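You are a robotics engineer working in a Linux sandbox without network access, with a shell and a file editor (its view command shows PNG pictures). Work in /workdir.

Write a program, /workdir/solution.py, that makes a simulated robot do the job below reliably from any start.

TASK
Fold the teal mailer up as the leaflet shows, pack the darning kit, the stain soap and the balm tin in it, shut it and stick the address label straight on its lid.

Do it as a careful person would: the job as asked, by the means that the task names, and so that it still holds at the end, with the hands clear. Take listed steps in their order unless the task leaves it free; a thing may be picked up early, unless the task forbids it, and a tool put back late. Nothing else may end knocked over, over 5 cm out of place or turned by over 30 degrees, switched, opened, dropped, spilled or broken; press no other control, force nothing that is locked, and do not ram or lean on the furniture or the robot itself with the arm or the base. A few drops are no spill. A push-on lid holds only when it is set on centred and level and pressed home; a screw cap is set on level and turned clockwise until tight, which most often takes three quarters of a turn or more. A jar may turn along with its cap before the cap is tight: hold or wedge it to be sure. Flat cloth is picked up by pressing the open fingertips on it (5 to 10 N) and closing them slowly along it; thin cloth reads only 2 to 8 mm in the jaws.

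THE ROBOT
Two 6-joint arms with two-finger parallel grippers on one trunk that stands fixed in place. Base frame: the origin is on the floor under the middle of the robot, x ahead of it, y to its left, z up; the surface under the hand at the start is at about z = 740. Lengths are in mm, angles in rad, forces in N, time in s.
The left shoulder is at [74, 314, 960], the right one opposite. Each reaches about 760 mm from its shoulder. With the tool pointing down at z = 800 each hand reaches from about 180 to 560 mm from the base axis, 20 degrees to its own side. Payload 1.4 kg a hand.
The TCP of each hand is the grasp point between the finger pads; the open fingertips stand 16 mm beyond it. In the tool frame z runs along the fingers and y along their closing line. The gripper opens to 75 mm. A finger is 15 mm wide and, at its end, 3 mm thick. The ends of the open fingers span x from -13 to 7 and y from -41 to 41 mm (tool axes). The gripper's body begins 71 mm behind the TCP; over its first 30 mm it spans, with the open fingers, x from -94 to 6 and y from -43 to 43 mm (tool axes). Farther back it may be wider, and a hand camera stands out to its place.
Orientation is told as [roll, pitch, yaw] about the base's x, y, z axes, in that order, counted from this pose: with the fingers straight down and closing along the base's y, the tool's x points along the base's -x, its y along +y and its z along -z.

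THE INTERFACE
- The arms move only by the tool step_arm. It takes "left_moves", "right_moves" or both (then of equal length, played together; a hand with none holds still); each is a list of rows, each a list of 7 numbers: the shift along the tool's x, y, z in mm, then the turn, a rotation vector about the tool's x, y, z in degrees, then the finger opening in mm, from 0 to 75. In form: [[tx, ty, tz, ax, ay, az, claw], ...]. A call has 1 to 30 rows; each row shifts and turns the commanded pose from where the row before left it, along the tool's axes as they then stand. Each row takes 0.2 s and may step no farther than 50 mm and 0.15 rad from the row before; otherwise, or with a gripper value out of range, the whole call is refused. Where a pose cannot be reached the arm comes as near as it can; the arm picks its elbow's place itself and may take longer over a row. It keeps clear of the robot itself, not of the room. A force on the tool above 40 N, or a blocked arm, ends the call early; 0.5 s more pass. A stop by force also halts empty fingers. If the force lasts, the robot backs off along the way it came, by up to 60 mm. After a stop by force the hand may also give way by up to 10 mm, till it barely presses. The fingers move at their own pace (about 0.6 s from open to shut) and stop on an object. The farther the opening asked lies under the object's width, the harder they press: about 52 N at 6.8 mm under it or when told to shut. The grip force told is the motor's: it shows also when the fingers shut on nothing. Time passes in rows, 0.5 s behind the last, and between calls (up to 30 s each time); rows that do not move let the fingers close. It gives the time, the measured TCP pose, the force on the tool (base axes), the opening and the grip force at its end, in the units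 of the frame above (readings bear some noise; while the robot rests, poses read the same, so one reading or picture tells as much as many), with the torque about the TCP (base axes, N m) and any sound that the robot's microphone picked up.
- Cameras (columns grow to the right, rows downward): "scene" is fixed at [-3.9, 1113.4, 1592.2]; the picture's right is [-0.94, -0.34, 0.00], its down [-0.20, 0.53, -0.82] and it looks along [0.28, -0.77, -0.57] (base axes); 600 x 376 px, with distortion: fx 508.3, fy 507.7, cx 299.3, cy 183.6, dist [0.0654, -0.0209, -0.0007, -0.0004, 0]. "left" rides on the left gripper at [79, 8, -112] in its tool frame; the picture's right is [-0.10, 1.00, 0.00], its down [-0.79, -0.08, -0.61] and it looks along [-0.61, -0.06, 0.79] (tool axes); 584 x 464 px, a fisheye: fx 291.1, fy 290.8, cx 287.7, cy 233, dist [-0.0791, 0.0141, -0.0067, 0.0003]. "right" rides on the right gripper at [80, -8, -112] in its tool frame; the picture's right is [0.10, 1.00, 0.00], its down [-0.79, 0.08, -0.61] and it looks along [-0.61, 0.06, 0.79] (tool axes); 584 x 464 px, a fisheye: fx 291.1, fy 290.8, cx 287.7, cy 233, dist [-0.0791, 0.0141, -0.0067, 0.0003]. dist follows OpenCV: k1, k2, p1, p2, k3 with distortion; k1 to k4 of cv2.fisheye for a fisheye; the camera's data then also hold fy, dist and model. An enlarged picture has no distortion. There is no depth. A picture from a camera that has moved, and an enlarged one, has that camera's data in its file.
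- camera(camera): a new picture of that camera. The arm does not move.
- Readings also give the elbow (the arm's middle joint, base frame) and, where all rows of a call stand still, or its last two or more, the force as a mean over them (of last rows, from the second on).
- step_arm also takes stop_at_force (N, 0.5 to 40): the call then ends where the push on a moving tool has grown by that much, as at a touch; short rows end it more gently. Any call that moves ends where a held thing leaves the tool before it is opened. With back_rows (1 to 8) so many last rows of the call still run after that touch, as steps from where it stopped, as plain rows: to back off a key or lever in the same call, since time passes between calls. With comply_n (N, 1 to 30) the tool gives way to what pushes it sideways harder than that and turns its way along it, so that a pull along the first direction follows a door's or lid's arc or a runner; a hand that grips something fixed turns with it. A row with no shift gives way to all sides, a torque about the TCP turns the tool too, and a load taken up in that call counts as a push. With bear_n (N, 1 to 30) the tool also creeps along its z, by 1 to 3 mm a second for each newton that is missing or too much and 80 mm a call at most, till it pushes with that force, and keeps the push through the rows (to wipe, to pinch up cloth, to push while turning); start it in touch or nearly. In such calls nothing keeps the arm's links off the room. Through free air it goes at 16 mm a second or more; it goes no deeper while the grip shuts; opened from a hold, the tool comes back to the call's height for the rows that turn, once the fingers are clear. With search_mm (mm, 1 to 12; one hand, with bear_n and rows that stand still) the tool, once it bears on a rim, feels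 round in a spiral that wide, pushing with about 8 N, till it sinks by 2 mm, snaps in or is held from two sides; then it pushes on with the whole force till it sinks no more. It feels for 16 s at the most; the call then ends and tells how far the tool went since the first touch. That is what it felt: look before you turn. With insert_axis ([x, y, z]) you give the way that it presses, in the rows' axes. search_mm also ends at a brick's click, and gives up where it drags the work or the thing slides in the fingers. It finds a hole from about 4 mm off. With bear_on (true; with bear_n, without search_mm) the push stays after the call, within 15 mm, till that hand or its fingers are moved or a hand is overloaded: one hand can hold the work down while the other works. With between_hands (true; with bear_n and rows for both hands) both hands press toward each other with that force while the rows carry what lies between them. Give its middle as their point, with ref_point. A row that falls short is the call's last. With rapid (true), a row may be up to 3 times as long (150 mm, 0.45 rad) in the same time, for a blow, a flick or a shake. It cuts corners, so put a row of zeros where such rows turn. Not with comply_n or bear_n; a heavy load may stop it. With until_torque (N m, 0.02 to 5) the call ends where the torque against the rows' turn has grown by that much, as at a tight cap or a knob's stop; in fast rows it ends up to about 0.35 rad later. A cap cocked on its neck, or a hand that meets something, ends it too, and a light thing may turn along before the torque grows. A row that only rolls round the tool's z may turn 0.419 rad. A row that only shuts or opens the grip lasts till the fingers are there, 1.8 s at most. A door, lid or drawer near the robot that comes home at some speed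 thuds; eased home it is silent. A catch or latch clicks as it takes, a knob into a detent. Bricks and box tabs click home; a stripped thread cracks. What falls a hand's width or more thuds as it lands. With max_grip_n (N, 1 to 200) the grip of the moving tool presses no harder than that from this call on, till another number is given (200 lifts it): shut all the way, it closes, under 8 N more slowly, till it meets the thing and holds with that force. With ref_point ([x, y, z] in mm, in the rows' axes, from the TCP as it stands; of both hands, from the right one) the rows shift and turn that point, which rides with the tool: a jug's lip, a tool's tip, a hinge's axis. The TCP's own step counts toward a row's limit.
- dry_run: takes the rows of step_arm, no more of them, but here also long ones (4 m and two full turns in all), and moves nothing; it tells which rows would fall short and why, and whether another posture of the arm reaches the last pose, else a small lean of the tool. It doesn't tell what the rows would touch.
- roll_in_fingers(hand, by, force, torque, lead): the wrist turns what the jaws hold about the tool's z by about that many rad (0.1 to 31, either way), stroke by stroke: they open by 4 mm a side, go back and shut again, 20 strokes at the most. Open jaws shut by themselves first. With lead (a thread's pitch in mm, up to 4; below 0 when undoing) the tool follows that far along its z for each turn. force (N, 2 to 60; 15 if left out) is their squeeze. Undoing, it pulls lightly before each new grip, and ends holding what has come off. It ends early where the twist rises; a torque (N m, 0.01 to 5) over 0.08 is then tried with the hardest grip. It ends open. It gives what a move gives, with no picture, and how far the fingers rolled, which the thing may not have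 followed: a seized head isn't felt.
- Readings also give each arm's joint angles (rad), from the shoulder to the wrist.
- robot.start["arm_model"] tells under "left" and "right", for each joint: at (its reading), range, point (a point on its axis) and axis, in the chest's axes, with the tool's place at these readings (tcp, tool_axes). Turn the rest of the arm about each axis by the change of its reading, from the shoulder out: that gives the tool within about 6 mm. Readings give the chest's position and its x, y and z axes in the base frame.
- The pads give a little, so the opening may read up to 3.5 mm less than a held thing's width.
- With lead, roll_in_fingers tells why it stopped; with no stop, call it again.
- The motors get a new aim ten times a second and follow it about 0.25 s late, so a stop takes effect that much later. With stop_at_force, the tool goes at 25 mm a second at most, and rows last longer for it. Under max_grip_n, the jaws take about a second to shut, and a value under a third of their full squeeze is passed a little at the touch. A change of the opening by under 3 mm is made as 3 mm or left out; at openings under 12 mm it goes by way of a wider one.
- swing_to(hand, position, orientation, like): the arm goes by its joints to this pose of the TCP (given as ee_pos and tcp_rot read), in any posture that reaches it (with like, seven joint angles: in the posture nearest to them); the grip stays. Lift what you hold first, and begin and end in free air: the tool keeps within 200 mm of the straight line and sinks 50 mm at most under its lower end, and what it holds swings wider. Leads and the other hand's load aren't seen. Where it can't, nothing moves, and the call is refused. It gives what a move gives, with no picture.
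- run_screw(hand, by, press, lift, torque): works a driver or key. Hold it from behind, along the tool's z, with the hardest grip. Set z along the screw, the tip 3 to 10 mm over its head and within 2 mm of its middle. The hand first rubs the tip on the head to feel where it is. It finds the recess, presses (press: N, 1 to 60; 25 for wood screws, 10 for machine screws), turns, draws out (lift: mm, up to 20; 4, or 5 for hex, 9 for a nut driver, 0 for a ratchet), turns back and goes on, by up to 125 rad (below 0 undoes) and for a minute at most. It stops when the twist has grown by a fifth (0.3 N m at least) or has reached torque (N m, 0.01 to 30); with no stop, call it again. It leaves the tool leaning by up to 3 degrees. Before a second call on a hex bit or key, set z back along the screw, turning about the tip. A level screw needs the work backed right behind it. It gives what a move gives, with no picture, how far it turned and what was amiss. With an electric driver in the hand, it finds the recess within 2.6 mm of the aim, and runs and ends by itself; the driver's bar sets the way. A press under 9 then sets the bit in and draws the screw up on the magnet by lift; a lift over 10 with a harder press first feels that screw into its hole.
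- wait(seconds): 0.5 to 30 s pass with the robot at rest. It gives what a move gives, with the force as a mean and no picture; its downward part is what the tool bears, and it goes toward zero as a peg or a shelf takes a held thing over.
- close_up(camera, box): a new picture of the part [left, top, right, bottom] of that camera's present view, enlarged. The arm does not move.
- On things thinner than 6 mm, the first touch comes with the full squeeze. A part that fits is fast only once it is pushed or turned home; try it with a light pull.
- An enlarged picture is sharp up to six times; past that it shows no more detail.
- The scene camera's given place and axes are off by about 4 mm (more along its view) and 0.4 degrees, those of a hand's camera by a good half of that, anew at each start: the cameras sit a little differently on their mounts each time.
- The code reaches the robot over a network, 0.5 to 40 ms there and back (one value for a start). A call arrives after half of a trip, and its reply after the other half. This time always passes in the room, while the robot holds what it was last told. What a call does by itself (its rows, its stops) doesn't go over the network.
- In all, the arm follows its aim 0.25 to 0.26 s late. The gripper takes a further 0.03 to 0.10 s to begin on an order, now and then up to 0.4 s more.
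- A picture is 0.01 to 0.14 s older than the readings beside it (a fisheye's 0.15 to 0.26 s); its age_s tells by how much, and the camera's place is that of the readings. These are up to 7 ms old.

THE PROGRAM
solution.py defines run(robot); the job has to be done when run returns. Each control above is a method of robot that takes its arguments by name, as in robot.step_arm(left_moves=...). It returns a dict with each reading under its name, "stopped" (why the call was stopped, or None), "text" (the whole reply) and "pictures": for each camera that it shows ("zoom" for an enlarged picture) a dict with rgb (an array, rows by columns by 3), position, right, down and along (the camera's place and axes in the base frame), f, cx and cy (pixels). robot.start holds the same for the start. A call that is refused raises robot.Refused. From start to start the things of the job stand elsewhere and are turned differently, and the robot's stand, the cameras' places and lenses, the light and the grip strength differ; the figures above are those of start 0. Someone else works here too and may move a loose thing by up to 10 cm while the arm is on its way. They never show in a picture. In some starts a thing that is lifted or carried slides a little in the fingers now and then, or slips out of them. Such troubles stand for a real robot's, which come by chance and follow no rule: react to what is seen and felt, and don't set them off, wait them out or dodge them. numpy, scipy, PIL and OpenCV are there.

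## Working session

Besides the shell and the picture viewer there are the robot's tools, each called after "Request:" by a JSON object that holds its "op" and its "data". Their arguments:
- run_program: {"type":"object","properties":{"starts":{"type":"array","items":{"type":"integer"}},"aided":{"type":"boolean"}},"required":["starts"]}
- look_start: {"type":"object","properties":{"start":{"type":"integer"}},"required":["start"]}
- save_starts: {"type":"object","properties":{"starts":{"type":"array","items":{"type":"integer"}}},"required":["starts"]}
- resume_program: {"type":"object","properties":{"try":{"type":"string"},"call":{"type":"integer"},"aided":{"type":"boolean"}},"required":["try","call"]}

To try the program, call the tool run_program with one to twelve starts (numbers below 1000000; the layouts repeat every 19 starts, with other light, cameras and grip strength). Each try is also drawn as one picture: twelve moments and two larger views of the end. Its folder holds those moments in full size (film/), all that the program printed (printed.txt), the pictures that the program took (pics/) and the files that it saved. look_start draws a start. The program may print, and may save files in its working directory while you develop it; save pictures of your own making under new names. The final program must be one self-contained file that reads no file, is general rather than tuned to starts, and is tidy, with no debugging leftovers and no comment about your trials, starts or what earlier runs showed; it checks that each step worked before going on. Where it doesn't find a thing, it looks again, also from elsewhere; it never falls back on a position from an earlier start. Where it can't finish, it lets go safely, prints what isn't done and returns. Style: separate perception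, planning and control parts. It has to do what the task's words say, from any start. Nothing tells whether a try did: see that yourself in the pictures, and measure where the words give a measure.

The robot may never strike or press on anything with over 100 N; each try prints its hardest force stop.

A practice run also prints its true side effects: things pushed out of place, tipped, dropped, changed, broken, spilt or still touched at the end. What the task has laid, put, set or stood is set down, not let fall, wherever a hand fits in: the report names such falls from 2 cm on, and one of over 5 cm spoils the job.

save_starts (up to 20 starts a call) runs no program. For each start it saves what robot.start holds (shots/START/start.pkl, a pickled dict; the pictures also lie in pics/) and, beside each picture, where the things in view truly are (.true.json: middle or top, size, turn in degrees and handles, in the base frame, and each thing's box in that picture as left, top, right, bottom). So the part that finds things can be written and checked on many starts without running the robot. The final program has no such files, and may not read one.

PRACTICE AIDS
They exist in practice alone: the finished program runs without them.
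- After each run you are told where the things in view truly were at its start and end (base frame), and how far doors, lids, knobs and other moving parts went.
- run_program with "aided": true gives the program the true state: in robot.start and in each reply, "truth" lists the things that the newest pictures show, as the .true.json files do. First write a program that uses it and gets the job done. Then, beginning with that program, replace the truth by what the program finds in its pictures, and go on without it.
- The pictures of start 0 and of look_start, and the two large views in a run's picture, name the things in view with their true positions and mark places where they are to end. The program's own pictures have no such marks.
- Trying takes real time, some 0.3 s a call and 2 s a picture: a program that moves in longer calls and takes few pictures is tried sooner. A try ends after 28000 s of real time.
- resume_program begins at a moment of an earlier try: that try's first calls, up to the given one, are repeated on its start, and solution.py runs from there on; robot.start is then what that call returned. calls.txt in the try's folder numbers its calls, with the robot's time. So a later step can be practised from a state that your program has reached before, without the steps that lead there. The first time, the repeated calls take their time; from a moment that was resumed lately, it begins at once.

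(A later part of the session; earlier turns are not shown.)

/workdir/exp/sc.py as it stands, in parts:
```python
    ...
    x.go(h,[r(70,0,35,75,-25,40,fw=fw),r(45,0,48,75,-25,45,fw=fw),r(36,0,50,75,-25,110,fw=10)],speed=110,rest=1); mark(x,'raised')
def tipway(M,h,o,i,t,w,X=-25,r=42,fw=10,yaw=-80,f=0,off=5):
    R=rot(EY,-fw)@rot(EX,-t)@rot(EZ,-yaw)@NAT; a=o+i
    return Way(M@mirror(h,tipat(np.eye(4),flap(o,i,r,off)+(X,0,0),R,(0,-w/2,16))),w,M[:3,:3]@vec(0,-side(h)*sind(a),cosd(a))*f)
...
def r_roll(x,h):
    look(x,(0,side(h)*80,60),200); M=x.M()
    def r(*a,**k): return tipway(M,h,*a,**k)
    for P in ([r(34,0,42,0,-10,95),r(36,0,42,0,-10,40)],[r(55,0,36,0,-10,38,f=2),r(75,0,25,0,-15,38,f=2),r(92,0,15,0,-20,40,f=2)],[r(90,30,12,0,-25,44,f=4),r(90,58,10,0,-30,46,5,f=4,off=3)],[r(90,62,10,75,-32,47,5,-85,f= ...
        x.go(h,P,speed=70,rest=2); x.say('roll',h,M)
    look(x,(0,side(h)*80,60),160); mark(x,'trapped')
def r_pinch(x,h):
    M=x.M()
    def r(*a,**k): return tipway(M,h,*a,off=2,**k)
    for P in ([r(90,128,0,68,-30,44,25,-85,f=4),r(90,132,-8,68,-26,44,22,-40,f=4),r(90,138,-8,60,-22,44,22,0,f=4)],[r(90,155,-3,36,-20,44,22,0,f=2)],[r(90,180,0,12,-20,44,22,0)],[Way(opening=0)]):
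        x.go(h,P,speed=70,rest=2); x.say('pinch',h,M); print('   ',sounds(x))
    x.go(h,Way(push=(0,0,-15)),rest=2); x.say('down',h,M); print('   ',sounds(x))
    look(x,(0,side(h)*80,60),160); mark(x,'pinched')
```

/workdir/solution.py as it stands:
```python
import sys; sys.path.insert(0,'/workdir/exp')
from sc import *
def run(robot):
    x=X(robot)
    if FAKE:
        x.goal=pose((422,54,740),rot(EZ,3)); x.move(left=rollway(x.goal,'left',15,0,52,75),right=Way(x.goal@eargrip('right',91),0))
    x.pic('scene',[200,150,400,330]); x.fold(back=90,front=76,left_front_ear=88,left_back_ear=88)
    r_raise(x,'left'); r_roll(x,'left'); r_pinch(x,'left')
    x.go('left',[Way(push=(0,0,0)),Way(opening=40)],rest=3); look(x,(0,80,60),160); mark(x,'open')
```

```bash
cd /workdir && cat src/geom.py src/arms.py src/mailer.py src/camera.py
```

```text
import numpy as np
from scipy.spatial.transform import Rotation

DOWN = np.diag([-1.0, 1.0, -1.0])
EX, EY, EZ = np.eye(3)


def vec(*a):
    return np.array(a, float)


def unit(v):
    return np.asarray(v, float) / np.linalg.norm(v)


def rot(axis, deg):
    return Rotation.from_rotvec(unit(axis) * np.radians(deg)).as_matrix()


def rotvec(R):
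    return Rotation.from_matrix(R).as_rotvec()


def exp_rot(w):
    a = np.sqrt(w[0] ** 2 + w[1] ** 2 + w[2] ** 2)
    K = np.array([[0, -w[2], w[1]], [w[2], 0, -w[0]], [-w[1], w[0], 0]])
    if a < 1e-9:
        return np.eye(3) + K
    return np.eye(3) + np.sin(a) / a * K + (1 - np.cos(a)) / a ** 2 * K @ K


def pose(p=(0, 0, 0), R=None):
    T = np.eye(4)
    T[:3, 3] = p
    if R is not None:
        T[:3, :3] = R
    return T


def inv(T):
    return pose(-T[:3, :3].T @ T[:3, 3], T[:3, :3].T)


def apply(T, P):
    return np.asarray(P, float) @ T[:3, :3].T + T[:3, 3]


def shifted(T, d):
    return pose(T[:3, 3] + d, T[:3, :3])


def hinge(point, axis, deg):
    R = rot(axis, deg)
    return pose(np.asarray(point, float) - R @ point, R)


def blend(A, B, s):
    w = rotvec(A[:3, :3].T @ B[:3, :3])
    return pose(A[:3, 3] + s * (B[:3, 3] - A[:3, 3]), A[:3, :3] @ exp_rot(s * w))


def gap(A, B):
    """Distance (mm) and angle (degrees) between two poses."""
    return (np.linalg.norm(A[:3, 3] - B[:3, 3]),
            np.degrees(np.linalg.norm(rotvec(A[:3, :3].T @ B[:3, :3]))))


def heading(T):
    return np.degrees(np.arctan2(T[1, 0], T[0, 0]))


def wrap(deg, period=360.0):
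    return (deg + period / 2) % period - period / 2


def tool_axes(along, camera_side):
    """Tool orientation from the fingers' direction and the side on which the camera rides."""
    z = unit(along)
    x = unit(np.asarray(camera_side, float) - z * (z @ camera_side))
    return np.column_stack([x, np.cross(z, x), z])


def from_rpy(rpy):
    return Rotation.from_euler('xyz', rpy).as_matrix() @ DOWN


def to_rpy(R):
    return Rotation.from_matrix(R @ DOWN).as_euler('xyz')


class Chain:
    """Forward and inverse kinematics of one arm, from the model that the robot tells."""
    USED = [0, 1, 3, 4, 5, 6]

    def __init__(self, model, chest):
        def pick(key):
            return np.array(model[key], float)[self.USED]
        self.at, self.range = pick('at'), pick('range')
        self.point = pick('point') + chest
        self.axis = pick('axis') / np.linalg.norm(pick('axis'), axis=1)[:, None]
        axes = Rotation.from_matrix(np.array(model['tool_axes']).T).as_matrix()
        self.home = pose(np.array(model['tcp']) + chest, axes)

    def solve(self, T):
        """Joint angles for pose T in closed form (limits not applied), or None where it is too far."""
        P, A = self.point, self.axis
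        z0, z = self.home[:3, 2], T[:3, 2]
        wrist0 = P[5] + z0 * (z0 @ (P[4] - P[5]))
        wrist = apply(T @ inv(self.home), wrist0)
        out0 = np.cross(A[1], EZ)
        out0 *= np.sign(out0 @ (wrist0 - P[0]))
        out = unit((wrist - P[0]) * (1, 1, 0))

        def planar(v, ahead=out0):
            return complex(v @ ahead, v[2])
        upper, fore, hand = planar(P[2] - P[1]), planar(P[3] - P[2]), planar(wrist0 - P[3])
        pitch = np.angle(planar(z, out) / planar(z0))
        span = planar(wrist - P[0], out) - planar(P[1] - P[0]) - hand * np.exp(1j * pitch)
        c = (abs(upper) ** 2 + abs(span) ** 2 - abs(fore) ** 2) / (2 * abs(upper) * abs(span))
        if abs(c) > 1:
            return None
        elbow = abs(upper) * np.exp(1j * (np.angle(span) + np.arccos(c)))
        turns = np.diff([0, np.angle(elbow / upper), np.angle((span - elbow) / fore), pitch])
        side = np.cross(out0, EZ)
        change = np.zeros(6)
        change[0] = np.arctan2(np.cross(out0, out)[2], out0 @ out) * A[0][2]
        change[1:4] = turns * np.sign(A[1:4] @ side)
        rest = exp_rot(-side * pitch) @ exp_rot(-A[0] * change[0]) @ T[:3, :3]
        change[4] = np.arctan2(np.cross(z0, rest[:, 2]) @ A[4], z0 @ rest[:, 2])
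        x0, x = self.home[:3, 0], exp_rot(-A[4] * change[4]) @ rest[:, 0]
        change[5] = np.arctan2(np.cross(x0, x) @ A[5], x0 @ x)
        middle = self.range.mean(1)
        return middle + wrap(self.at + change - middle, 2 * np.pi)

    def frames(self, q):
        """Tool pose, and a point on and the direction of each joint's axis."""
        R, t = np.eye(3), np.zeros(3)
        points, axes = np.empty((6, 3)), np.empty((6, 3))
        for i in range(6):
            points[i], axes[i] = R @ self.point[i] + t, R @ self.axis[i]
            R = R @ exp_rot(self.axis[i] * (q[i] - self.at[i]))
            t = points[i] - R @ self.point[i]
        return pose(t, R) @ self.home, points, axes

    def fk(self, q):
        return self.frames(q)[0]

    def jacobian(self, q):
        T, points, axes = self.frames(q)
        return T, np.vstack([np.cross(axes, T[:3, 3] - points).T, axes.T])

    def ik(self, T, q0, steps=40):
        """Joint angles (limits not applied) nearest to q0 for pose T, and the remaining error."""
        q = np.array(q0, float)
        weight = vec(1, 1, 1, 200, 200, 200)
        for _ in range(steps):
            now, J = self.jacobian(q)
            e = np.r_[T[:3, 3] - now[:3, 3], rotvec(T[:3, :3] @ now[:3, :3].T)] * weight
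            if np.linalg.norm(e) < 0.05:
                break
            J = J * weight[:, None]
            dq = np.linalg.solve(J.T @ J + 30 * np.eye(6), J.T @ e)
            q += dq * min(1.0, 0.4 / np.abs(dq).max())
        return q, np.linalg.norm(e)

    def margin(self, q):
        return min((q - self.range[:, 0]).min(), (self.range[:, 1] - q).min())
import numpy as np
from geom import *

HANDS = ('left', 'right')
TIP = 16.0


class Trouble(Exception):
    """A step did not work out."""


class Arm:
    """One arm: its readings, its commanded pose, and the calibration between read and true poses.

    The calibration holds six joint offsets (degrees), the shift and turn of the arm's foot and
    the shift and turn of the camera on its mount (mm, degrees).
    """
    SAG = np.radians([0, 0.08, 0.12, 0.3, 0, 0])
    STIFFNESS = vec(80, 80, 80, 10, 10, 10)

    def __init__(self, name, start):
        self.name = name
        self.chain = Chain(start['arm_model'][name], np.array(start['chest position']))
        self.calibration = np.zeros(18)
        self.update(start)
        self.command, self.command_q = self.read, self.q
        self.opening = self.width
        self.push = np.zeros(3)
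        self.aim = self.pose

    def update(self, reply):
        n = self.name
        self.read = pose(reply[n + '_ee_pos'], from_rpy(reply[n + '_tcp_rot']))
        self.q = self.chain.ik(self.read, np.array(reply[n + '_joint angles'])[Chain.USED], 4)[0]
        self.width = reply[n + '_gripper_width']
        self.force = np.array(reply.get(n + '_mean force', reply[n + '_wrist_force']), float)

    def sag(self, q):
        T, P, A = self.chain.frames(q)
        weights = [(12, (P[1] + P[2]) / 2), (10, (P[2] + P[3]) / 2), (4.5, (P[3] + P[4]) / 2),
                   (4, P[5]), (7, apply(T, (-40, 0, -100)))]
        torque = np.zeros(6)
        for j in (1, 2, 3):
            for w, c in weights[j - 1:]:
                torque[j] += w * (A[j][1] * (c - P[j])[0] - A[j][0] * (c - P[j])[1]) / 1000
        return self.SAG * torque

    def foot(self, c):
        p = self.chain.point[0]
        R = exp_rot(np.radians(c[9:12]))
        return pose(p - R @ p + c[6:9], R)

    def true_at(self, q, calibration=None, sag=None):
        c = self.calibration if calibration is None else calibration
        return self.foot(c) @ self.chain.fk(q + np.radians(c[:6]) + (self.sag(q) if sag is None else sag))

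    def joints_for(self, T, seed):
        """Motor angles that put the tool truly at T, and what is left of the error."""
        c = self.calibration
        offset = np.radians(c[:6])
        q, error = self.chain.ik(inv(self.foot(c)) @ T, seed + offset)
        return q - offset - self.sag(q), error

    @property
    def pose(self):
        return self.true_at(self.q)

    def lead(self, q, push):
        """How far the motors' aim has to lead for the fingertips to exert a force."""
        T, J = self.chain.jacobian(q)
        return J.T @ np.r_[push, np.cross(TIP * T[:3, 2], push)] / 1000 / self.STIFFNESS

    def set_command(self, T):
        self.command, self.command_q = T, self.chain.ik(T, self.q)[0]
        self.push, self.aim = np.zeros(3), self.true_at(self.command_q)


class Way:
    """A waypoint: the tool's true pose, and optionally the opening and the force it exerts."""

    def __init__(self, T=None, opening=None, push=None):
        self.T, self.opening, self.push = T, opening, push

    def after(self, last):
        return Way(last.T if self.T is None else self.T, last.opening if self.opening is None else self.opening,
                   last.push if self.push is None else np.array(self.push, float))


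class Mover:
    """Moves the hands along true poses in the base frame."""

    def __init__(self, robot, start):
        self.robot = robot
        self.arms = {h: Arm(h, start) for h in HANDS}
        self.reply = start

    def __getitem__(self, hand):
        return self.arms[hand]

    def take(self, reply):
        self.reply = reply
        for arm in self.arms.values():
            arm.update(reply)

    def steps(self, paths, speed, turn):
        """Rows of (motor angles, waypoint) through the waypoints, of which each hand has equally many."""
        rows = {h: [] for h in paths}
        at = {h: Way(self[h].aim, self[h].opening, self[h].push) for h in paths}
        q = {h: self[h].command_q for h in paths}
        for k in range(len(next(iter(paths.values())))):
            to = {h: (p[k] if isinstance(p[k], Way) else Way(p[k])).after(at[h]) for h, p in paths.items()}
            seconds = max(max(gap(at[h].T, to[h].T) / vec(speed, turn)) for h in paths)
            seconds = max([seconds] + [np.linalg.norm(to[h].push - at[h].push) / 20 for h in paths]
                          + [abs(to[h].opening - at[h].opening) / 70 for h in paths])
            n = max(1, int(np.ceil(seconds * 5 - 0.01)))
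            for h in paths:
                a, b = at[h], to[h]
                for s in np.arange(1, n + 1) / n:
                    way = Way(blend(a.T, b.T, s), a.opening + s * (b.opening - a.opening), a.push + s * (b.push - a.push))
                    q[h], error = self[h].joints_for(way.T, q[h])
                    if error > 1 or self[h].chain.margin(q[h]) < 0:
                        raise Trouble(f'the {h} hand cannot reach {np.round(way.T[:3, 3])} {np.round(q[h], 2)}')
                    rows[h].append((q[h] + self[h].lead(q[h], way.push), way))
            at = to
        return rows

    def play(self, rows, rest=0, **options):
        """Sends the rows; tells whether all of them ran."""
        rows = {h: r + r[-1:] * rest for h, r in rows.items()}
        for k in range(0, len(next(iter(rows.values()))), 30):
            part = {h: r[k:k + 30] for h, r in rows.items()}
            poses = {h: [self[h].command] + [self[h].chain.fk(q) for q, _ in r] for h, r in part.items()}
            moves = {}
            for h, P in poses.items():
                steps = [inv(A) @ B for A, B in zip(P, P[1:])]
                moves[h + '_moves'] = [[*np.round(D[:3, 3], 4).tolist(),
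                                        *np.round(np.degrees(rotvec(D[:3, :3])), 4).tolist(),
                                        round(float(way.opening), 1)] for D, (_, way) in zip(steps, part[h])]
            self.take(self.robot.step_arm(**moves, **options))
            if self.reply['stopped'] or 'out of reach' in self.reply['text']:
                print('   STOP', self.reply['stopped'], [l for l in self.reply['text'].split('\n') if 'out of reach' in l])
                for h, P in poses.items():
                    self[h].set_command(nearest_on_path(P, self[h].read))
                return False
            for h, r in part.items():
                arm, (q, way) = self[h], r[-1]
                arm.command, arm.command_q = poses[h][-1], q
                arm.aim, arm.opening, arm.push = way.T, way.opening, way.push
        return True

    def move(self, speed=150, turn=36, rest=0, left=None, right=None, **options):
        """Straight lines through true poses, at speed (mm/s) and turn (degrees/s) at the most."""
        paths = {h: p if isinstance(p, list) else [p] for h, p in (('left', left), ('right', right)) if p is not None}
        return self.play(self.steps(paths, speed, turn), rest, **options)

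    def go(self, hand, path, **options):
        return self.move(**{hand: path}, **options)

    def swing(self, rest=0, **targets):
        """Joint-space move to motor angles."""
        n = 1
        for h, q in targets.items():
            q0 = self[h].command_q
            P = [self[h].chain.fk(q0 + (q - q0) * s) for s in np.linspace(0, 1, 11)]
            d, a = np.array([gap(A, B) for A, B in zip(P, P[1:])]).max(0) * 10
            n = max(n, int(max(d / 42, a / 7.8)) + 1)
        rows = {h: [self[h].command_q + (q - self[h].command_q) * (i + 1) / n for i in range(n)]
                for h, q in targets.items()}
        return self.play({h: [(q, Way(self[h].true_at(q), self[h].opening, np.zeros(3))) for q in qs]
                          for h, qs in rows.items()}, rest)


def nearest_on_path(poses, T):
    best = None
    for A, B in zip(poses, poses[1:]):
        for s in np.linspace(0, 1, 9):
            P = blend(A, B, s)
            d, a = gap(P, T)
            if best is None or d * d + a * a < best[0]:
                best = d * d + a * a, P
    return best[1]
import numpy as np
from geom import *

TABLE = 740.0
CARD = 3.0
SIDE = {'left': 1, 'right': -1}


def both_halves(half):
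    return half + [(x, -y) for x, y in half[::-1]]


def cut_pattern():
    """The blank's panels: name -> (parent, point on the crease, its axis, outline), in the flat blank's frame."""
    ear = [(65.5, 100), (66, 155), (70, 159), (113, 159), (127, 133), (129, 100)]
    panels = {
        'base': (None, (0, 0), EY, both_halves([(-64, 103), (64, 103)])),
        'front': ('base', (-64, 0), EY, both_halves([(-121, 0), (-124, 7), (-131, 10), (-131, 100), (-64, 100)])),
        'back': ('base', (64, 0), -EY, both_halves([(64, 100), (132.5, 100)])),
        'lid': ('back', (132.5, 0), -EY, both_halves([(132.5, 92), (255, 92)])),
        'tuck': ('lid', (255, 0), -EY, both_halves([(255, 87), (296, 87), (310, 81), (316, 67)])),
    }
    for side, s in SIDE.items():
        for name, parent, y, outline in (
                ('front ear', 'front', 100, [(-x, y) for x, y in ear]),
                ('back ear', 'back', 100, ear),
                ('wing', 'lid', 92, [(134, 92), (138, 107), (150, 123), (170, 139.5), (186, 149.5), (227, 150), (248, 92)]),
                ('outer', 'base', 103, [(-64, 103), (-64, 171), (64, 171), (64, 103)]),
                ('top', side + ' outer', 171, [(-62, 171), (-62, 178), (62, 178), (62, 171)]),
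                ('inner', side + ' top', 178, [(-60, 178), (-58, 242.6), (58, 242.6), (60, 178)])):
            panels[f'{side} {name}'] = (parent, (0, s * y), s * EX, [(x, s * y) for x, y in outline])
    return {name: (parent, vec(*point, CARD / 2), axis, np.array([(*p, CARD / 2) for p in outline], float))
            for name, (parent, point, axis, outline) in panels.items()}


PANELS = cut_pattern()


def panel_pose(name, folds):
    """Where the folds (degrees, by panel) take a panel of the flat blank."""
    parent, point, axis, _ = PANELS[name]
    if parent is None:
        return np.eye(4)
    return panel_pose(parent, folds) @ hinge(point, axis, folds.get(name, 0.0))
import cv2
import numpy as np
from geom import *


class View:
    """One picture with its camera: pose (x right, y down, z along) and lens."""

    def __init__(self, data):
        self.rgb = np.ascontiguousarray(data['rgb'])
        self.height, self.width = self.rgb.shape[:2]
        axes = np.column_stack([data['right'], data['down'], data['along']])
        self.pose = pose(data['position'], Rotation.from_matrix(axes).as_matrix())
        self.f = vec(data['f'], data.get('fy', data['f']))
        self.centre = vec(data['cx'], data['cy'])
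        self.fisheye = data.get('model') == 'fisheye'
        self.dist = np.array(data.get('dist', np.zeros(5)), float)

    def pixels(self, P):
        """Pixels of points given in the camera's own axes."""
        x, y, z = P[..., 0], P[..., 1], P[..., 2]
        k = self.dist
        if self.fisheye:
            r = np.hypot(x, y) + 1e-9
            t = np.minimum(np.arctan2(r, z), 1.5)
            s = t * (1 + t * t * (k[0] + t * t * (k[1] + t * t * (k[2] + t * t * k[3])))) / r
            a, b = x * s, y * s
        else:
            z = np.maximum(z, 1.0)
            a, b = x / z, y / z
            r2 = np.minimum(a * a + b * b, 1.5)
            s = 1 + r2 * (k[0] + r2 * (k[1] + r2 * k[4]))
            a, b = (a * s + 2 * k[2] * a * b + k[3] * (r2 + 2 * a * a),
                    b * s + k[2] * (r2 + 2 * b * b) + 2 * k[3] * a * b)
        return np.stack([a, b], -1) * self.f + self.centre

    def project(self, P, camera=None):
        return self.pixels(apply(inv(self.pose if camera is None else camera), P))

    def rays(self, uv):
        """Unit directions of pixels, in the camera's own axes."""
        ab = (np.asarray(uv, float) - self.centre) / self.f
        k = self.dist
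        if self.fisheye:
            r = np.linalg.norm(ab, axis=-1) + 1e-9
            t = r.copy()
            for _ in range(12):
                t = np.minimum(r / (1 + t * t * (k[0] + t * t * (k[1] + t * t * (k[2] + t * t * k[3])))), 1.5)
            return np.concatenate([ab * (np.sin(t) / r)[..., None], np.cos(t)[..., None]], -1)
        d = np.concatenate([ab, np.ones(ab.shape[:-1] + (1,))], -1)
        for _ in range(6):
            d[..., :2] += (np.asarray(uv, float) - self.pixels(d * 100)) / self.f
        return d / np.linalg.norm(d, axis=-1, keepdims=True)

    def on_plane(self, uv, z):
        d = self.rays(uv) @ self.pose[:3, :3].T
        return self.pose[:3, 3] + d * ((z - self.pose[2, 3]) / np.minimum(d[..., 2:], -1e-3))

    def inside(self, uv, border=2):
        ok = ((uv[..., 0] >= border) & (uv[..., 0] < self.width - 1 - border)
              & (uv[..., 1] >= border) & (uv[..., 1] < self.height - 1 - border))
        if self.fisheye:
            ok &= np.linalg.norm((uv - self.centre) / self.f, axis=-1) < 0.94
        return ok


def sample(image, uv):
    """Bilinear samples of an image at an array of pixels."""
    flat = uv.reshape(-1, 2).astype(np.float32)
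    count = len(flat)
    grid = np.zeros((-(-max(count, 1) // 1024) * 1024, 2), np.float32)
    grid[:count] = flat
    out = cv2.remap(image, grid.reshape(-1, 1024, 2), None, cv2.INTER_LINEAR, borderMode=cv2.BORDER_REPLICATE)
    return out.reshape((-1,) + image.shape[2:])[:count].reshape(uv.shape[:-1] + image.shape[2:])
```

```bash
cd /workdir && cat exp/st.py exp/clear.py && cat last.sh
```

```text
from x1 import *
def mark(x,name): print('== %s t=%.1f'%(name,x.reply['time_s']),tstr(x.truth))
def look(x,P=(0,0,40),r=260):
    """scene close-up round a point of the mailer"""
    from camera import View
    st=pickle.load(open('/workdir/shots/%d/start.pkl'%x.n,'rb')); v=View(st['pictures']['scene'])
    c=apply(x.M(),P); u=v.project(c); s=r*v.f[0]/np.linalg.norm(c-v.pose[:3,3])
    x.pic('scene',[max(u[0]-s,0),max(u[1]-s*.8,0),min(u[0]+s,v.width),min(u[1]+s*.8,v.height)])
def slot(M,phi,opening=35,h=0):
    L=M@hinge((64,0,1.5),EY,-phi)
    b=np.interp(phi,[0,30,90,130],[-12,-12,28,33]); e=np.interp(phi,[0,70,100,130],[32,10,0,-15])
    R=rot(EZ,-b)@rot(EX,e-90)@tool_axes((0,0,-1),(-1,0,0))@rot(EZ,-max(phi-100,0)*.9)
    return Way(L@pose((np.interp(phi,[10,60],[197,194]),np.interp(phi,[10,20],[115,76]),-1.5-np.interp(phi,[10,20],[32,14])*np.tan(np.radians(max(e,0)))+h),R)@pose((0,-opening/2,-16)),opening)
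def press(x,h,M,p,R,force=16):
    x.go(h,[Way(tip(M,(*p,45),R),0)]); x.go(h,[tip(M,(*p,12),R),tip(M,(*p,2),R),Way(push=(0,0,-force))],speed=70,rest=1)
def unpress(x,h,d=(0,0,50)):
    x.go(h,[Way(push=(0,0,0)),shifted(x[h].aim,d)])
def scoop2(x,M,say,depth=16,t0=12,lift=19,rdepth=14):
    """left wing, right hand blocks the right wing"""
    E=M@pose((197,150,0)); R0=tool_axes((0,0,-1),(-1,0,0)); P=(-6,37.5,16)
    def w(Y,z,t,tw=0,yaw=10): return at(E,'left',(6,Y,z),rot(EZ,-yaw)@rot(EX,-t)@rot(EY,-tw)@R0,P)
    def b(Y,z): return tip(M,(203,-150-Y,z),rot(EX,5)@rot(EY,-22)@R0,(7,3,16))
    x.move(left=Way(w(18,35,t0),75),right=Way(b(18,35),0),rest=1); x.move(left=w(13,8,t0),right=b(13,8))
    x.move(left=w(13,-5,t0),right=b(13,-5),speed=50)
    x.move(left=w(-depth,-3,t0),right=b(-rdepth,-3),speed=50); say('in')
    x.go('left',w(-depth,lift,t0),speed=50); say('lift')
    x.go('left',w(-depth,lift,t0,32),speed=50); say('twist')
    x.go('left',w(-depth,lift,56,32),speed=50); say('tilt')
    x.go('left',w(-32,lift-7,58,10,-12),speed=50); say('slide')
    x.go('right',[b(13,5),b(13,40)])

def s_wing(x,G=pose((350,10,740),rot(EZ,12))):
    drag(x,G); x.pic('scene',[290,170,400,260]); M=x.M()
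    scoop2(x,M,lambda t:None); mark(x,'scooped')
def s_press(x):
    x.pic('scene',[200,150,400,330]); M=x.M()
    press(x,'right',M,(-12,-60),tool_axes((.8,.4,-1),(0,-1,0)),18); mark(x,'wing')

def lidgrip(M,B,phi,opening=0,out=0,b=33):
    L=M@hinge((64,0,1.5),EY,-B)@hinge((132.5,0,1.5),EY,B-phi)
    return Way(L@pose((194,76,0),rot(EZ,-b)@rot(EX,-90)@tool_axes((0,0,-1),(-1,0,0)))@pose((0,0,-16-out)),opening)
G0=pose((420,10,740),rot(EZ,27))
def s_back(x,G=pose((435,15,740),rot(EZ,-8))):
    M=x.M()
    x.go('left',[slot(M,p) for p in (10,20,35,50,65,80,95)]+[lidgrip(M,95,102,30),lidgrip(M,102,110,0)],rest=3); x.say('grip','left',M); x.clear('grip',M,back=102,lid=8)
    unpress(x,'right',(-20,-60,25)); x.go('right',shifted(x['right'].aim,(0,-130,40)))
    x.goal=G; x.go('left',[lidgrip(G,112,120),lidgrip(G,126,135),lidgrip(G,141,150),Way(push=(0,0,-3))],speed=60,turn=20,rest=2); x.say('over','left',G)
    x.clear('over',G,back=140,lid=9); look(x,(0,0,60)); x.take(x.robot.wait(seconds=30)); x.say('held','left',G)
    x.go('left',[Way(push=(0,0,0)),lidgrip(G,120,125),lidgrip(G,100,102)],rest=2); x.say('up','left',G); mark(x,'back done')
from clear import lean
def fgrip(M,F,r=32,e=0,opening=None,out=0,b=30,Y=-60):
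    W=M@hinge((-64,0,1.5),EY,F)
    return Way(W@pose((-64-r,Y,1.5),rot(EY,e)@tool_axes((cosd(b),sind(b),0),(0,-1,0)))@pose((0,0,-16-out)),opening)
def s_front(x,G=pose((400,10,740),rot(EZ,33))):
    x.goal=G; Mt=G@hinge((64,0,0),EY,32)
    x.go('left',[lidgrip(G,98,100),lidgrip(G,78,78)]+[lidgrip(G@hinge((64,0,0),EY,t),72,72) for t in (12,22,32)],rest=2,speed=80,turn=20); x.say('tipped','left',G)
    x.go('right',[fgrip(Mt,0,32,18,75,70),fgrip(Mt,0,32,18)],rest=1); x.say('round','right',G); look(x,(0,0,60))
    x.go('right',fgrip(Mt,0,32,18,0),rest=2); x.say('pinch','right',G)
    x.go('left',[lidgrip(Mt,72,72,50),lidgrip(Mt,72,72,50,out=90)],rest=1); mark(x,'handed')
def s_front2(x,G=pose((400,10,740),rot(EZ,33))):
    x.go('right',[fgrip(G@hinge((64,0,0),EY,t),F) for t,F in ((20,40),(8,65),(0,85))]+[Way(push=(0,0,-4))],rest=2,turn=25); x.say('down','right',G)
    look(x,(0,0,60)); M=x.M(); RP=lean(10,-12,90); x.fold(back=75,front=85)
    x.go('left',[Way(tip(M,(120,260,170),RP),0),tip(M,(10,230,170),RP),tip(M,(10,90,80),RP)])
    press(x,'left',M,(22,70),RP,18); x.say('press','left',M); mark(x,'front 85'); x.fold()
    def w(F,r=50): return Way(fgrip(M,F,r,85-F).T@pose((0,side*15,0)),30)
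    side=np.sign(fgrip(M,90).T[:3,1]@M[:3,0])
    x.go('right',[Way(push=(0,0,0)),w(85,32),w(90),w(110),w(130),w(145)],speed=70,rest=2); x.say('front','right',M)
    x.go('right',Way(push=M[:3,:3]@vec(3,0,-4)),rest=2); x.say('front','right',M); look(x,(0,0,60))
    x.take(x.robot.wait(seconds=30)); x.say('held','right',M)
    x.go('right',[Way(push=(0,0,0))]+[w(a) for a in (120,100,82)]+[w(82,100)],speed=100,rest=2); mark(x,'front done'); look(x,(0,0,60))

from gen import wallgrip,ear,flap,roll,mirror
def s_hold(x,G=pose((395,0,740),rot(EZ,-5))):
    M=x.M(); F=85 if FAKE else ang(x,'F')
    x.go('left',[Way(push=(0,0,0)),tip(M,(10,90,80),lean(10,-12,90)),tip(M,(0,300,170),lean(10,-12,90))])
    g=inv(M@hinge((-64,0,1.5),EY,F))@x['right'].aim; x.goal=G
    x.go('right',[Way(G@hinge((-64,0,1.5),EY,91)@g,push=(0,0,-2)),Way(push=(0,0,-12))],speed=60,turn=20,rest=2); x.say('hold','right',G)
    look(x,(0,80,40),200); mark(x,'held')
def s_ears(x,h='left',end=150):
    M=x.M(); x.fold(back=70,front=90)
    for s,R,name in ((-1,lean(10,-35,150),'front'),(1,lean(5,-50,90),'back')):
        def e(a,**k): return M@mirror(h,ear(s,a,R,**k))
        x.go(h,[Way(e(-30,rho=110,z=70),0),e(-38,rho=75,z=25),e(-45,rho=52)],rest=1); x.say(name,h,M); x.fold()
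        for A in ((-10,20,50),(75,100),(125,end)):
            x.go(h,[e(a) for a in A],speed=70,rest=2); x.say('%s %d'%(name,A[-1]),h,M)
        look(x,(0,80,40),200); x.take(x.robot.wait(seconds=15)); x.say('held',h,M)
        x.go(h,[e(120),e(90),e(65),e(65,rho=60,off=40,z=60),e(60,rho=60,off=130,z=120)],speed=100,rest=2); mark(x,name+' ear')
    look(x,(0,80,40),200)
def s_scoop(x,h='left',X0=-10):
    M=x.M(); E=M@pose((X0-6,side(h)*243,0))
    scoop(x,h,E,lambda t:x.say(t,h,M)); mark(x,'flap scooped')
def s_roll(x,h='left',X0=-10):
    M=x.M()
    def r(o,i,t,w,rr=40,tw=10): return Way(M@mirror(h,roll(o,i,t,w,X0,rr,tw)),w)
    for P in ([r(20,0,55,75),r(45,0,40,60)],[r(70,0,28,50),r(90,0,15,40)],[r(92,30,20,40),r(92,60,22,40)],[r(92,90,20,30,45)],[r(92,120,10,0,45)],[r(92,150,-3,0,45)],[r(90,185,-8,0,45)]):
        x.go(h,P,speed=70,rest=2); x.say('roll',h,M); print('   ',x.reply['text'].split('sound')[-1][:80] if 'sound' in x.reply['text'] else '')
        look(x,(0,80,60),160)
    mark(x,'rolled')
def other(h): return 'left' if h=='right' else 'right'
def s_present(x,h='left',X0=-10,tilt=9,pivot=159):
    M=x.M(); o=other(h); A=x[o].aim; s=side(h)
    def u(Y,z): return Way(M@mirror(h,tip(np.eye(4),(X0,Y,z),rot(EZ,15)@rot(EX,-55)@rot(EY,-10)@tool_axes((0,0,-1),(-1,0,0)),(0,37.5,16))),75)
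    x.go(h,[u(290,50),u(265,14)])
    x.go(o,[Way(push=(0,0,0)),M@hinge((0,-s*pivot,0),EX,s*tilt)@inv(M)@A],rest=2,turn=15); x.say('rolled',o,M); look(x,(0,120,40),200); print('height',cz(x,h[0]+'i'))
    x.go(h,u(200,12),rest=1,speed=80); x.say('under',h,M)
    x.go(o,[A,Way(push=(0,0,-14))],rest=1,turn=15); x.say('back',o,M); mark(x,'presented')

from gen import backear,frontpush,bothears,NAT
RPRESS=lean(18,-27,190)
def s_over(x,G=pose((415,45,740),rot(EZ,4))):
    M=x.M(); F=85 if FAKE else ang(x,'F')
    x.go('left',[Way(push=(0,0,0)),tip(M,(10,90,80),lean(10,-12,90)),tip(M,(0,260,170),lean(10,-12,120))])
    g=inv(M@hinge((-64,0,1.5),EY,F))@x['right'].aim; x.goal=G
    x.go('right',[Way(G@hinge((-64,0,1.5),EY,88)@g,push=(0,0,-2))],speed=60,turn=20,rest=2); x.say('hold','right',G)
    look(x,(0,0,40),200); M=x.M(); x.fold(back=70,front=88)
    x.go('left',[tip(M,(0,140,130),RPRESS),tip(M,(10,50,70),RPRESS)]); press(x,'left',M,(18,38),RPRESS,26); x.say('press','left',M); x.fold(); M=x.M()
    def w(F,**k): return Way(M@frontpush(F,28,-48,15,**k),24)
    x.go('right',[Way(opening=24,push=(0,0,0)),w(88,r=40),w(100),w(120),w(140),w(152)],speed=70,rest=2); x.say('front','right',M)
    x.take(x.robot.wait(seconds=15)); x.say('held','right',M)
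    x.go('right',[w(a) for a in (120,100,80)]+[w(76,r=110)],speed=100,rest=2); look(x,(0,0,40),200); mark(x,'front done')
def s_ears2(x,h='right',end=165,F=78):
    M=x.M()
    for name in ('front','back'):
        if name=='front':
            def e(a,**k): return M@mirror(h,ear(-1,a,lean(10,-40,160),**k))
            A0=[e(-45,rho=90,z=90),e(-45,rho=75,z=30),e(-45,rho=54)]
        else:
            def e(a,**k): return M@mirror(h,backear(a,52,28,0,15,**k))
            A0=[e(30,rho=120,z=60),e(-18,rho=100,z=25),e(-32,rho=52)]
        x.fold(back=68,front=F)
        x.go(h,[Way(A0[0],0)]+A0[1:],rest=1); x.say(name,h,M); x.fold()
        for A in ((-10,20,50,75,100),(125,145,end)):
            x.go(h,[e(a) for a in A],speed=70,rest=2); x.say('%s %d'%(name,A[-1]),h,M)
        look(x,(0,0,40),200); x.take(x.robot.wait(seconds=15)); x.say('held',h,M)
        x.go(h,[e(135),e(110),e(85),e(70,off=15),e(70,rho=60,off=70,z=70)],speed=100,rest=2); mark(x,name+' ear')
    look(x,(0,0,40),200)
def sweep(x,h,name,M,end=170,hold=15):
    if name=='front':
        def e(a,**k): return M@mirror(h,ear(-1,a,lean(10,-40,160),**k))
        A0=[e(-45,rho=90,z=90),e(-45,rho=75,z=30),e(-45,rho=54)]
    else:
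        def e(a,**k): return M@mirror(h,backear(a,52,28,0,15,**k))
        A0=[e(30,rho=120,z=60),e(-18,rho=100,z=25),e(-32,rho=52)]
    x.go(h,[Way(A0[0],0)]+A0[1:],rest=1); x.fold()
    x.go(h,[e(a) for a in (-10,20,50,75,100,125,145,end)],speed=70,rest=2); x.say(name+' ear',h,M)
    x.take(x.robot.wait(seconds=hold))
    x.go(h,[e(135),e(110),e(85),e(70,off=15),e(70,rho=60,off=70,z=70)],speed=100,rest=2); look(x,(0,0,40),200); mark(x,name+' ear')
def s_both(x,grip=12):
    M=x.M(); h='left'; x.fold(back=70,front=90)
    x.go(h,[Way(M@bothears(28,110,-25,125),60),M@bothears(28,60,-10,108),M@bothears(28,7,2,106)],rest=1); x.say('straddle',h,M); x.fold()
    x.go(h,Way(M@bothears(28,7,2,101),0),rest=6,max_grip_n=grip); x.say('pinch',h,M); print('grip',x.reply['left_grasp_force'])
    x.go(h,Way(push=(0,0,-15)),rest=2); x.say('down',h,M); look(x,(0,60,40),160); mark(x,'both')
    A=x['right'].aim; x.go('right',[Way(push=(0,0,0)),Way(opening=40),A@pose((0,0,-70)),M@pose((-30,-150,0))@inv(M)@A@pose((0,0,-70))],rest=2); x.say('free',h,M); mark(x,'let go')
def s_pull(x,h='right'):
    M=x.M(); x.fold(back=70,front=90); sweep(x,h,'back',M); M=x.M(); B=70 if FAKE else ang(x,'B')
    def g(B,out=0,Y=102): return M@hinge((64,0,1.5),EY,90-B)@mirror(h,bothears(42,22,28,Y))@pose((0,0,-out))
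    x.go(h,[Way(g(B,70,115),60),g(B,0,106)],rest=1); x.go(h,Way(g(B),0),rest=2); x.say('ear pinched',h,M)
    x.go(h,[g(80),g(92)],rest=2,speed=50); x.say('pull',h,M)
    for f in (8,16):
        x.go(h,Way(push=M[:3,:3]@vec(-.45,0,-.9)*f),rest=2); x.say('pull %d'%f,h,M)
    x.go(other(h),Way(),rest=4,max_grip_n=200); x.say('squeeze',other(h),M); look(x,(0,0,40),200)
    x.go(h,[Way(push=(0,0,0)),Way(opening=50),g(90,80,115)],rest=2); mark(x,'pulled')
from mailer import *
import cv2
def hand_balls(w):
    B=[]
    for s in (1,-1):
        for z,x0,t in ((-15,-30,9),(-28,-46,13),(-42,-66,17),(-58,-90,22)):
            for x in np.linspace(7-t/2,x0+t/2,max(2,int((7-x0)/t)+1)): B.append((x,s*(w/2+t/2)*(1 if w<40 else (w/2+t*.35)/(w/2+t/2)),z,t/2))
    B+=[(x,y,-86,16) for x in (-80,-56,-32,-9) for y in (-28,0,28)]
    B+=[(-44,0,z,31) for z in (-115,-140,-166)]+[(-44,0,-100,33)]
    B+=[(79,0,-112,19),(25,0,-100,6),(50,0,-106,6)]
    return np.array(B,float)
HS=1
def balls(arm,q=None,w=None):
    q=arm.joints_for(arm.aim,arm.q)[0] if q is None else q
    T,P,A=arm.chain.frames(q); H=hand_balls(arm.opening if w is None else w); Tt=arm.true_at(q); D=Tt@inv(T)
    W=apply(T,(-44,0,-166)); a=A[4]*np.sign(A[4]@np.cross(A[3],P[3]-W))*HS
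    L=[(*(W+a*s),31) for s in (38,68)]+[(*(W+(P[3]-W)*s),34) for s in (.5,1)]+[(*(P[3]+(P[2]-P[3])*s),36) for s in np.linspace(0,1,8)]+[(*(P[2]+(P[1]-P[2])*s),40) for s in np.linspace(0,.8,5)]
    L=np.array(L)
    return np.r_[np.c_[apply(Tt,H[:,:3]),H[:,3]],np.c_[apply(D,L[:,:3]),L[:,3]]]
def part(i):
    n=len(hand_balls(0)); return 'finger' if i<n-19 else 'body' if i<n-7 else 'motor' if i<n-3 else 'cam' if i<n else 'wrist' if i<n+5 else 'arm'
def between(a,b):
    d=np.linalg.norm(a[:,None,:3]-b[None,:,:3],axis=2)-a[:,None,3]-b[None,:,3]; i,j=np.unravel_index(d.argmin(),d.shape); return d[i,j],part(i)+'-'+part(j)
def to_box(b,T,half):
    p=np.abs(apply(inv(T),b[:,:3]))-half; d=np.linalg.norm(np.maximum(p,0),axis=1)+np.minimum(p.max(1),0)-b[:,3]; return d.min(),part(d.argmin())
def _planes(n):
    O=cv2.convexHull(PANELS[n][3][:,:2].astype(np.float32))[:,0].astype(float); D=np.roll(O,-1,0)-O
    N=np.c_[D[:,1],-D[:,0]]; N/=np.linalg.norm(N,axis=1)[:,None]; c=(N*O).sum(1)
    if (N@O.mean(0)-c).max()>0: N,c=-N,-c
    return N,c
PLANES={n:_planes(n) for n in PANELS}
def to_panel(b,M,folds,name,T=None):
    p=apply(inv(M@panel_pose(name,folds) if T is None else T),b[:,:3]); N,c=PLANES[name]
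    e=np.maximum((p[:,:2]@N.T-c).max(1),0)
    d=np.hypot(e,p[:,2]-1.5)-1.5-b[:,3]; return d.min(),part(d.argmin())
def report(x,M=None,folds=None,lim=12,q=None):
    B={h:balls(x[h],None if q is None else q.get(h)) for h in SIDE}; o=[]
    d,p=between(B['left'],B['right'])
    if d<25: o.append('arms %s %.0f'%(p,d))
    for h,b in B.items():
        d,p=to_box(b[:-5],pose((50,0,889)),vec(100,420,30))
        if d<lim: o.append('%s %s beam %.0f'%(h,p,d))
        for t in x.truth or []:
            if t['name']=='label feeder':
                d,p=to_box(b,pose(t['centre'],rot(EZ,t['yaw'])),vec(60,60,40))
                if d<lim: o.append('%s %s feeder %.0f'%(h,p,d))
        d=b[:,2]-b[:,3]-740
        if d.min()<3: o.append('%s %s table %.0f'%(h,part(d.argmin()),d.min()))
        for n in PANELS if folds is not None else ():
            d,p=to_panel(b,M,folds,n)
            if d<(lim if p!='finger' else 2): o.append('%s %s/%s %.0f'%(h,p,n,d))
    return o

class Ideal:
    def __init__(s,ch): s.chain=ch; s.opening=0
    def true_at(s,q): return s.chain.fk(q)
def quality(ch,T,w=0):
    """joint margin (rad), beam clearance, table clearance"""
    q=ch.solve(T)
    if q is None: return -9,0,0
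    b=balls(Ideal(ch),q,w); return ch.margin(q),to_box(b[:-5],pose((50,0,889)),vec(100,420,30))[0],(b[:,2]-b[:,3]-740).min()

from functools import lru_cache
_hb=hand_balls
hand_balls=lru_cache(None)(lambda w:_hb(w))
_CH={}
def chain(h):
    if not _CH:
        from off import CH; _CH.update(CH)
    return _CH[h]
@lru_cache(None)
def _panels(f): return {n:panel_pose(n,dict(f)) for n in PANELS}
def score(M,folds,hands,touch=(),why=False,boxes=()):
    """hands: {h:(T,opening)}; smallest of all clearances (mm), joint margin counted 60 mm/rad"""
    B={}; o=[]
    for h,(T,w) in hands.items():
        q=chain(h).solve(T)
        if q is None: return (-200,h+' far') if why else -200
        m=np.minimum(q-chain(h).range[:,0],chain(h).range[:,1]-q)
        o.append((60*m.min(),'%s j%d'%(h,m.argmin()+1))); b=B[h]=balls(Ideal(chain(h)),q,w)
        o.append((60*(q[2]-.45),h+' stretched'))
        o.append((to_box(b[:-5],pose((50,0,889)),vec(100,420,30))[0]-10,h+' beam'))
        nf=len(hand_balls(w))-19; bb=b.copy(); bb[:nf,3]-=8
        o.append(((bb[:,2]-bb[:,3]-740).min()+4,h+' table'))
        for T,half in boxes: o.append((to_box(b,T,half)[0],h+' box'))
        for n,P in _panels(tuple(sorted(folds.items()))).items() if folds is not None else ():
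            d,p=to_panel(b[nf:] if (h,n) in touch or n in touch or n=='base' else bb,M,folds,n,M@P); o.append((d,'%s/%s'%(h,n)))
    if len(B)==2: d,p=between(B['left'],B['right']); o.append((d-20,'arms '+p))
    return min(o) if why else min(o)[0]
def design(f,lo,hi,n=600,seed=0,x0=None):
    """f(x) -> list of score() arguments"""
    r=np.random.default_rng(seed); lo,hi=np.array(lo,float),np.array(hi,float)
    def val(x,floor=-1e9):
        S=[]
        for a in f(x):
            S.append(score(*a))
            if S[-1]<floor: return S[-1]
        return min(S)+.02*np.mean(S)
    best=(-1e9,None) if x0 is None else (val(np.array(x0,float)),np.array(x0,float))
    for i in range(n):
        x=r.uniform(lo,hi) if i<n/3 and (x0 is None or i%2) else np.clip(best[1]+r.normal(size=len(lo))*(hi-lo)*.2*(1-i/n)*(r.random(len(lo))<.6),lo,hi)
        v=val(x,best[0]-2)
        if v>best[0]: best=v,x
    print(np.round(best[1],2).tolist(),[(round(d),t) for d,t in (score(*a,why=True) if len(a)==4 else score(*a[:4],True,*a[5:]) for a in f(best[1]))])
    return best[1]
def lean(ax,ay,cam):
    """fingers lean ax towards +X and ay towards +Y (degrees); camera at heading cam"""
    return tool_axes((np.tan(np.radians(ax)),np.tan(np.radians(ay)),-1),(np.cos(np.radians(cam)),np.sin(np.radians(cam)),0))
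def tipat(M,p,R,point=(0,0,16)): return M@pose(p,R)@pose(-np.array(point,float))
#!/bin/bash
# last.sh [cols width] : log (with call numbers at == marks) and tiled pictures of the newest run
cd /workdir; d=$(ls -dt runs/*/ | head -1); echo $d
python3 - $d <<'P'
import sys,re
d=sys.argv[1]; C={}
for l in open(d+'calls.txt'):
    w=l.split()
    try: C[float(w[1])]=w[0]
    except Exception: pass
for l in open(d+'log.txt'):
    m=re.search(r' t=([\d.]+)',l)
    if m and l.startswith('=='): l=l.replace(m.group(0),m.group(0)+' call '+str(C.get(float(m.group(1)))))
    print(l.rstrip()[:230])
P
rm -f v/b.png; python3 tile.py v/b.png ${1:-3} ${2:-500} $(ls $d/pics/*.png | grep -v /000_)
```

```bash
cd /workdir && python3 - <<'E'
s=open('exp/sc.py').read()
s=s.replace("fw=10,yaw=-80,f=0,off=5","fw=10,yaw=-70,f=0,off=5").replace("47,5,-85,f=4","47,5,-74,f=4").replace("47,30,-88,f=4","47,30,-74,f=4").replace("46,32,-90,f=4","46,32,-74,f=4").replace("44,30,-90,f=4","44,30,-74,f=4").replace("44,25,-85,f=4","44,25,-72,f=4")
open('exp/sc.py','w').write(s)
E
python3 fake.py
```

```text
[('r_roll', 100)] {'left finger/front': -5.0, 'left finger/left front ear': -3.0}
[('r_pinch', 106)] {'left finger/front': 1.0, 'left finger/left front ear': 1.0}
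[('r_pinch', 106)] {'left finger/left front ear': -3.0}
[('r_pinch', 106)] {'left finger/left front ear': -5.0}
[('r_pinch', 107)] {'left finger/left front ear': -5.0}
ok 21 calls 37 s
```

Request:
{"op": "resume_program", "data": {"try": "043_start9", "call": 84, "aided": true}}

```text
start 9: the program ran to its end; ended at 288 s after 20 calls; force stops 0; side effects: care parcel right back ear is still touched; care parcel right dust is still touched; picture: runs/047_start9/film.png
truly, at the start (base frame, mm): teal mailer middle [436.0, 37.0, 741.0], turned -104.0 degrees; darning kit middle [434.0, 381.0, 748.0], turned -53.0 degrees; teal mailer inside top [440.0, 36.0, 743.0], turned -104.0 degrees; stain soap middle [655.0, 276.0, 748.0], turned -172.0 degrees; balm tin middle [629.0, 367.0, 748.0], turned 85.0 degrees; address label middle [432.0, -355.0, 815.0], turned -90.0 degrees; teal mailer left front ear middle [373.0, 185.0, 741.0], turned to -0.0 degrees (shut 90.0, open 0.0); label feeder middle [470.0, -354.0, 777.0], turned -90.0 degrees; teal mailer left wall top middle [478.0, 207.0, 741.0], turned to 0.0 degrees (shut 90.0, open 0.0); teal mailer left inner wall middle [486.0, 243.0, 741.0], turned to 0.0 degrees (shut 90.0, open 0.0); teal mailer left outer wall middle [469.0, 171.0, 741.0], turned to 0.0 degrees (shut 90.0, open 0.0); teal mailer front wall middle [341.0, 60.0, 741.0], turned to 0.0 degrees (shut 90.0, open 0.0); teal mailer right inner wall middle [385.0, -168.0, 741.0], turned to 0.0 degrees (shut 90.0, open 0.0); teal mailer left back ear middle [560.0, 139.0, 741.0], turned to 0.0 degrees (shut 90.0, open 0.0); teal mailer right wall top middle [394.0, -133.0, 741.0], turned to 0.0 degrees (shut 90.0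, open 0.0); teal mailer right front ear middle [311.0, -65.0, 741.0], turned to -0.0 degrees (shut 90.0, open 0.0)
truly, at the end (base frame, mm): teal mailer middle [438.0, 60.0, 741.0], turned -95.0 degrees; darning kit middle [434.0, 381.0, 748.0], turned -53.0 degrees; stain soap middle [655.0, 276.0, 748.0], turned -172.0 degrees; balm tin middle [629.0, 367.0, 748.0], turned 85.0 degrees; address label middle [432.0, -355.0, 815.0], turned -90.0 degrees; teal mailer right back ear middle [463.0, -47.0, 773.0], turned to 81.8 degrees (shut 90.0, open 0.0); teal mailer left front ear middle [393.0, 173.0, 783.0], turned to 70.3 degrees (shut 90.0, open 0.0); teal mailer right outer wall middle [426.0, -77.0, 741.0], turned to 0.0 degrees (shut 90.0, open 0.0); teal mailer right front ear middle [377.0, -34.0, 784.0], turned to 92.7 degrees (shut 90.0, open 0.0); teal mailer front wall middle [359.0, 66.0, 772.0], turned to 63.8 degrees (shut 90.0, open 0.0); teal mailer right wall top middle [423.0, -115.0, 742.0], turned to 1.1 degrees (shut 90.0, open 0.0); teal mailer left outer wall middle [448.0, 186.0, 766.0], turned to 46.3 degrees (shut 90.0, open 0.0); teal mailer left back ear middle [480.0, 157.0, 773.0], turned to 88.4 degrees (shut 90.0, open 0.0); teal mailer left wall top middle [450.0, 210.0, 794.0], turned to 35.9 degrees (shut 90.0, open 0.0); teal mailer left inner wall middle [449.0, 199.0, 829.0], turned to 28.0 degrees (shut 90.0, open 0.0); teal mailer right lid wing middle [493.0, -63.0, 873.0], turned to -3.9 degrees (shut 90.0, open 0.0)
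truly, parts that move: teal mailer left front ear turns from 90 (shut) to 0 (open) degrees: -0 at the start, -0 to 135.1 on the way, 70.3 at the end; teal mailer left wall top turns from 90 (shut) to 0 (open) degrees: 0 at the start, 0 to 73.3 on the way, 35.9 at the end; teal mailer left inner wall turns from 90 (shut) to 0 (open) degrees: 0 at the start, 0 to 29.3 on the way, 28 at the end; teal mailer left outer wall turns from 90 (shut) to 0 (open) degrees: 0 at the start, 0 to 90.4 on the way, 46.3 at the end; teal mailer front wall turns from 90 (shut) to 0 (open) degrees: 0 at the start, 0 to 84.9 on the way, 63.8 at the end; teal mailer right inner wall turns from 90 (shut) to 0 (open) degrees: 0 at the start, 0 to 1.3 on the way, 1.1 at the end; teal mailer left back ear turns from 90 (shut) to 0 (open) degrees: 0 at the start, 0 to 90.1 on the way, 88.4 at the end; teal mailer right wall top turns from 90 (shut) to 0 (open) degrees: 0 at the start, 0 to 1.2 on the way, 1.1 at the end
```

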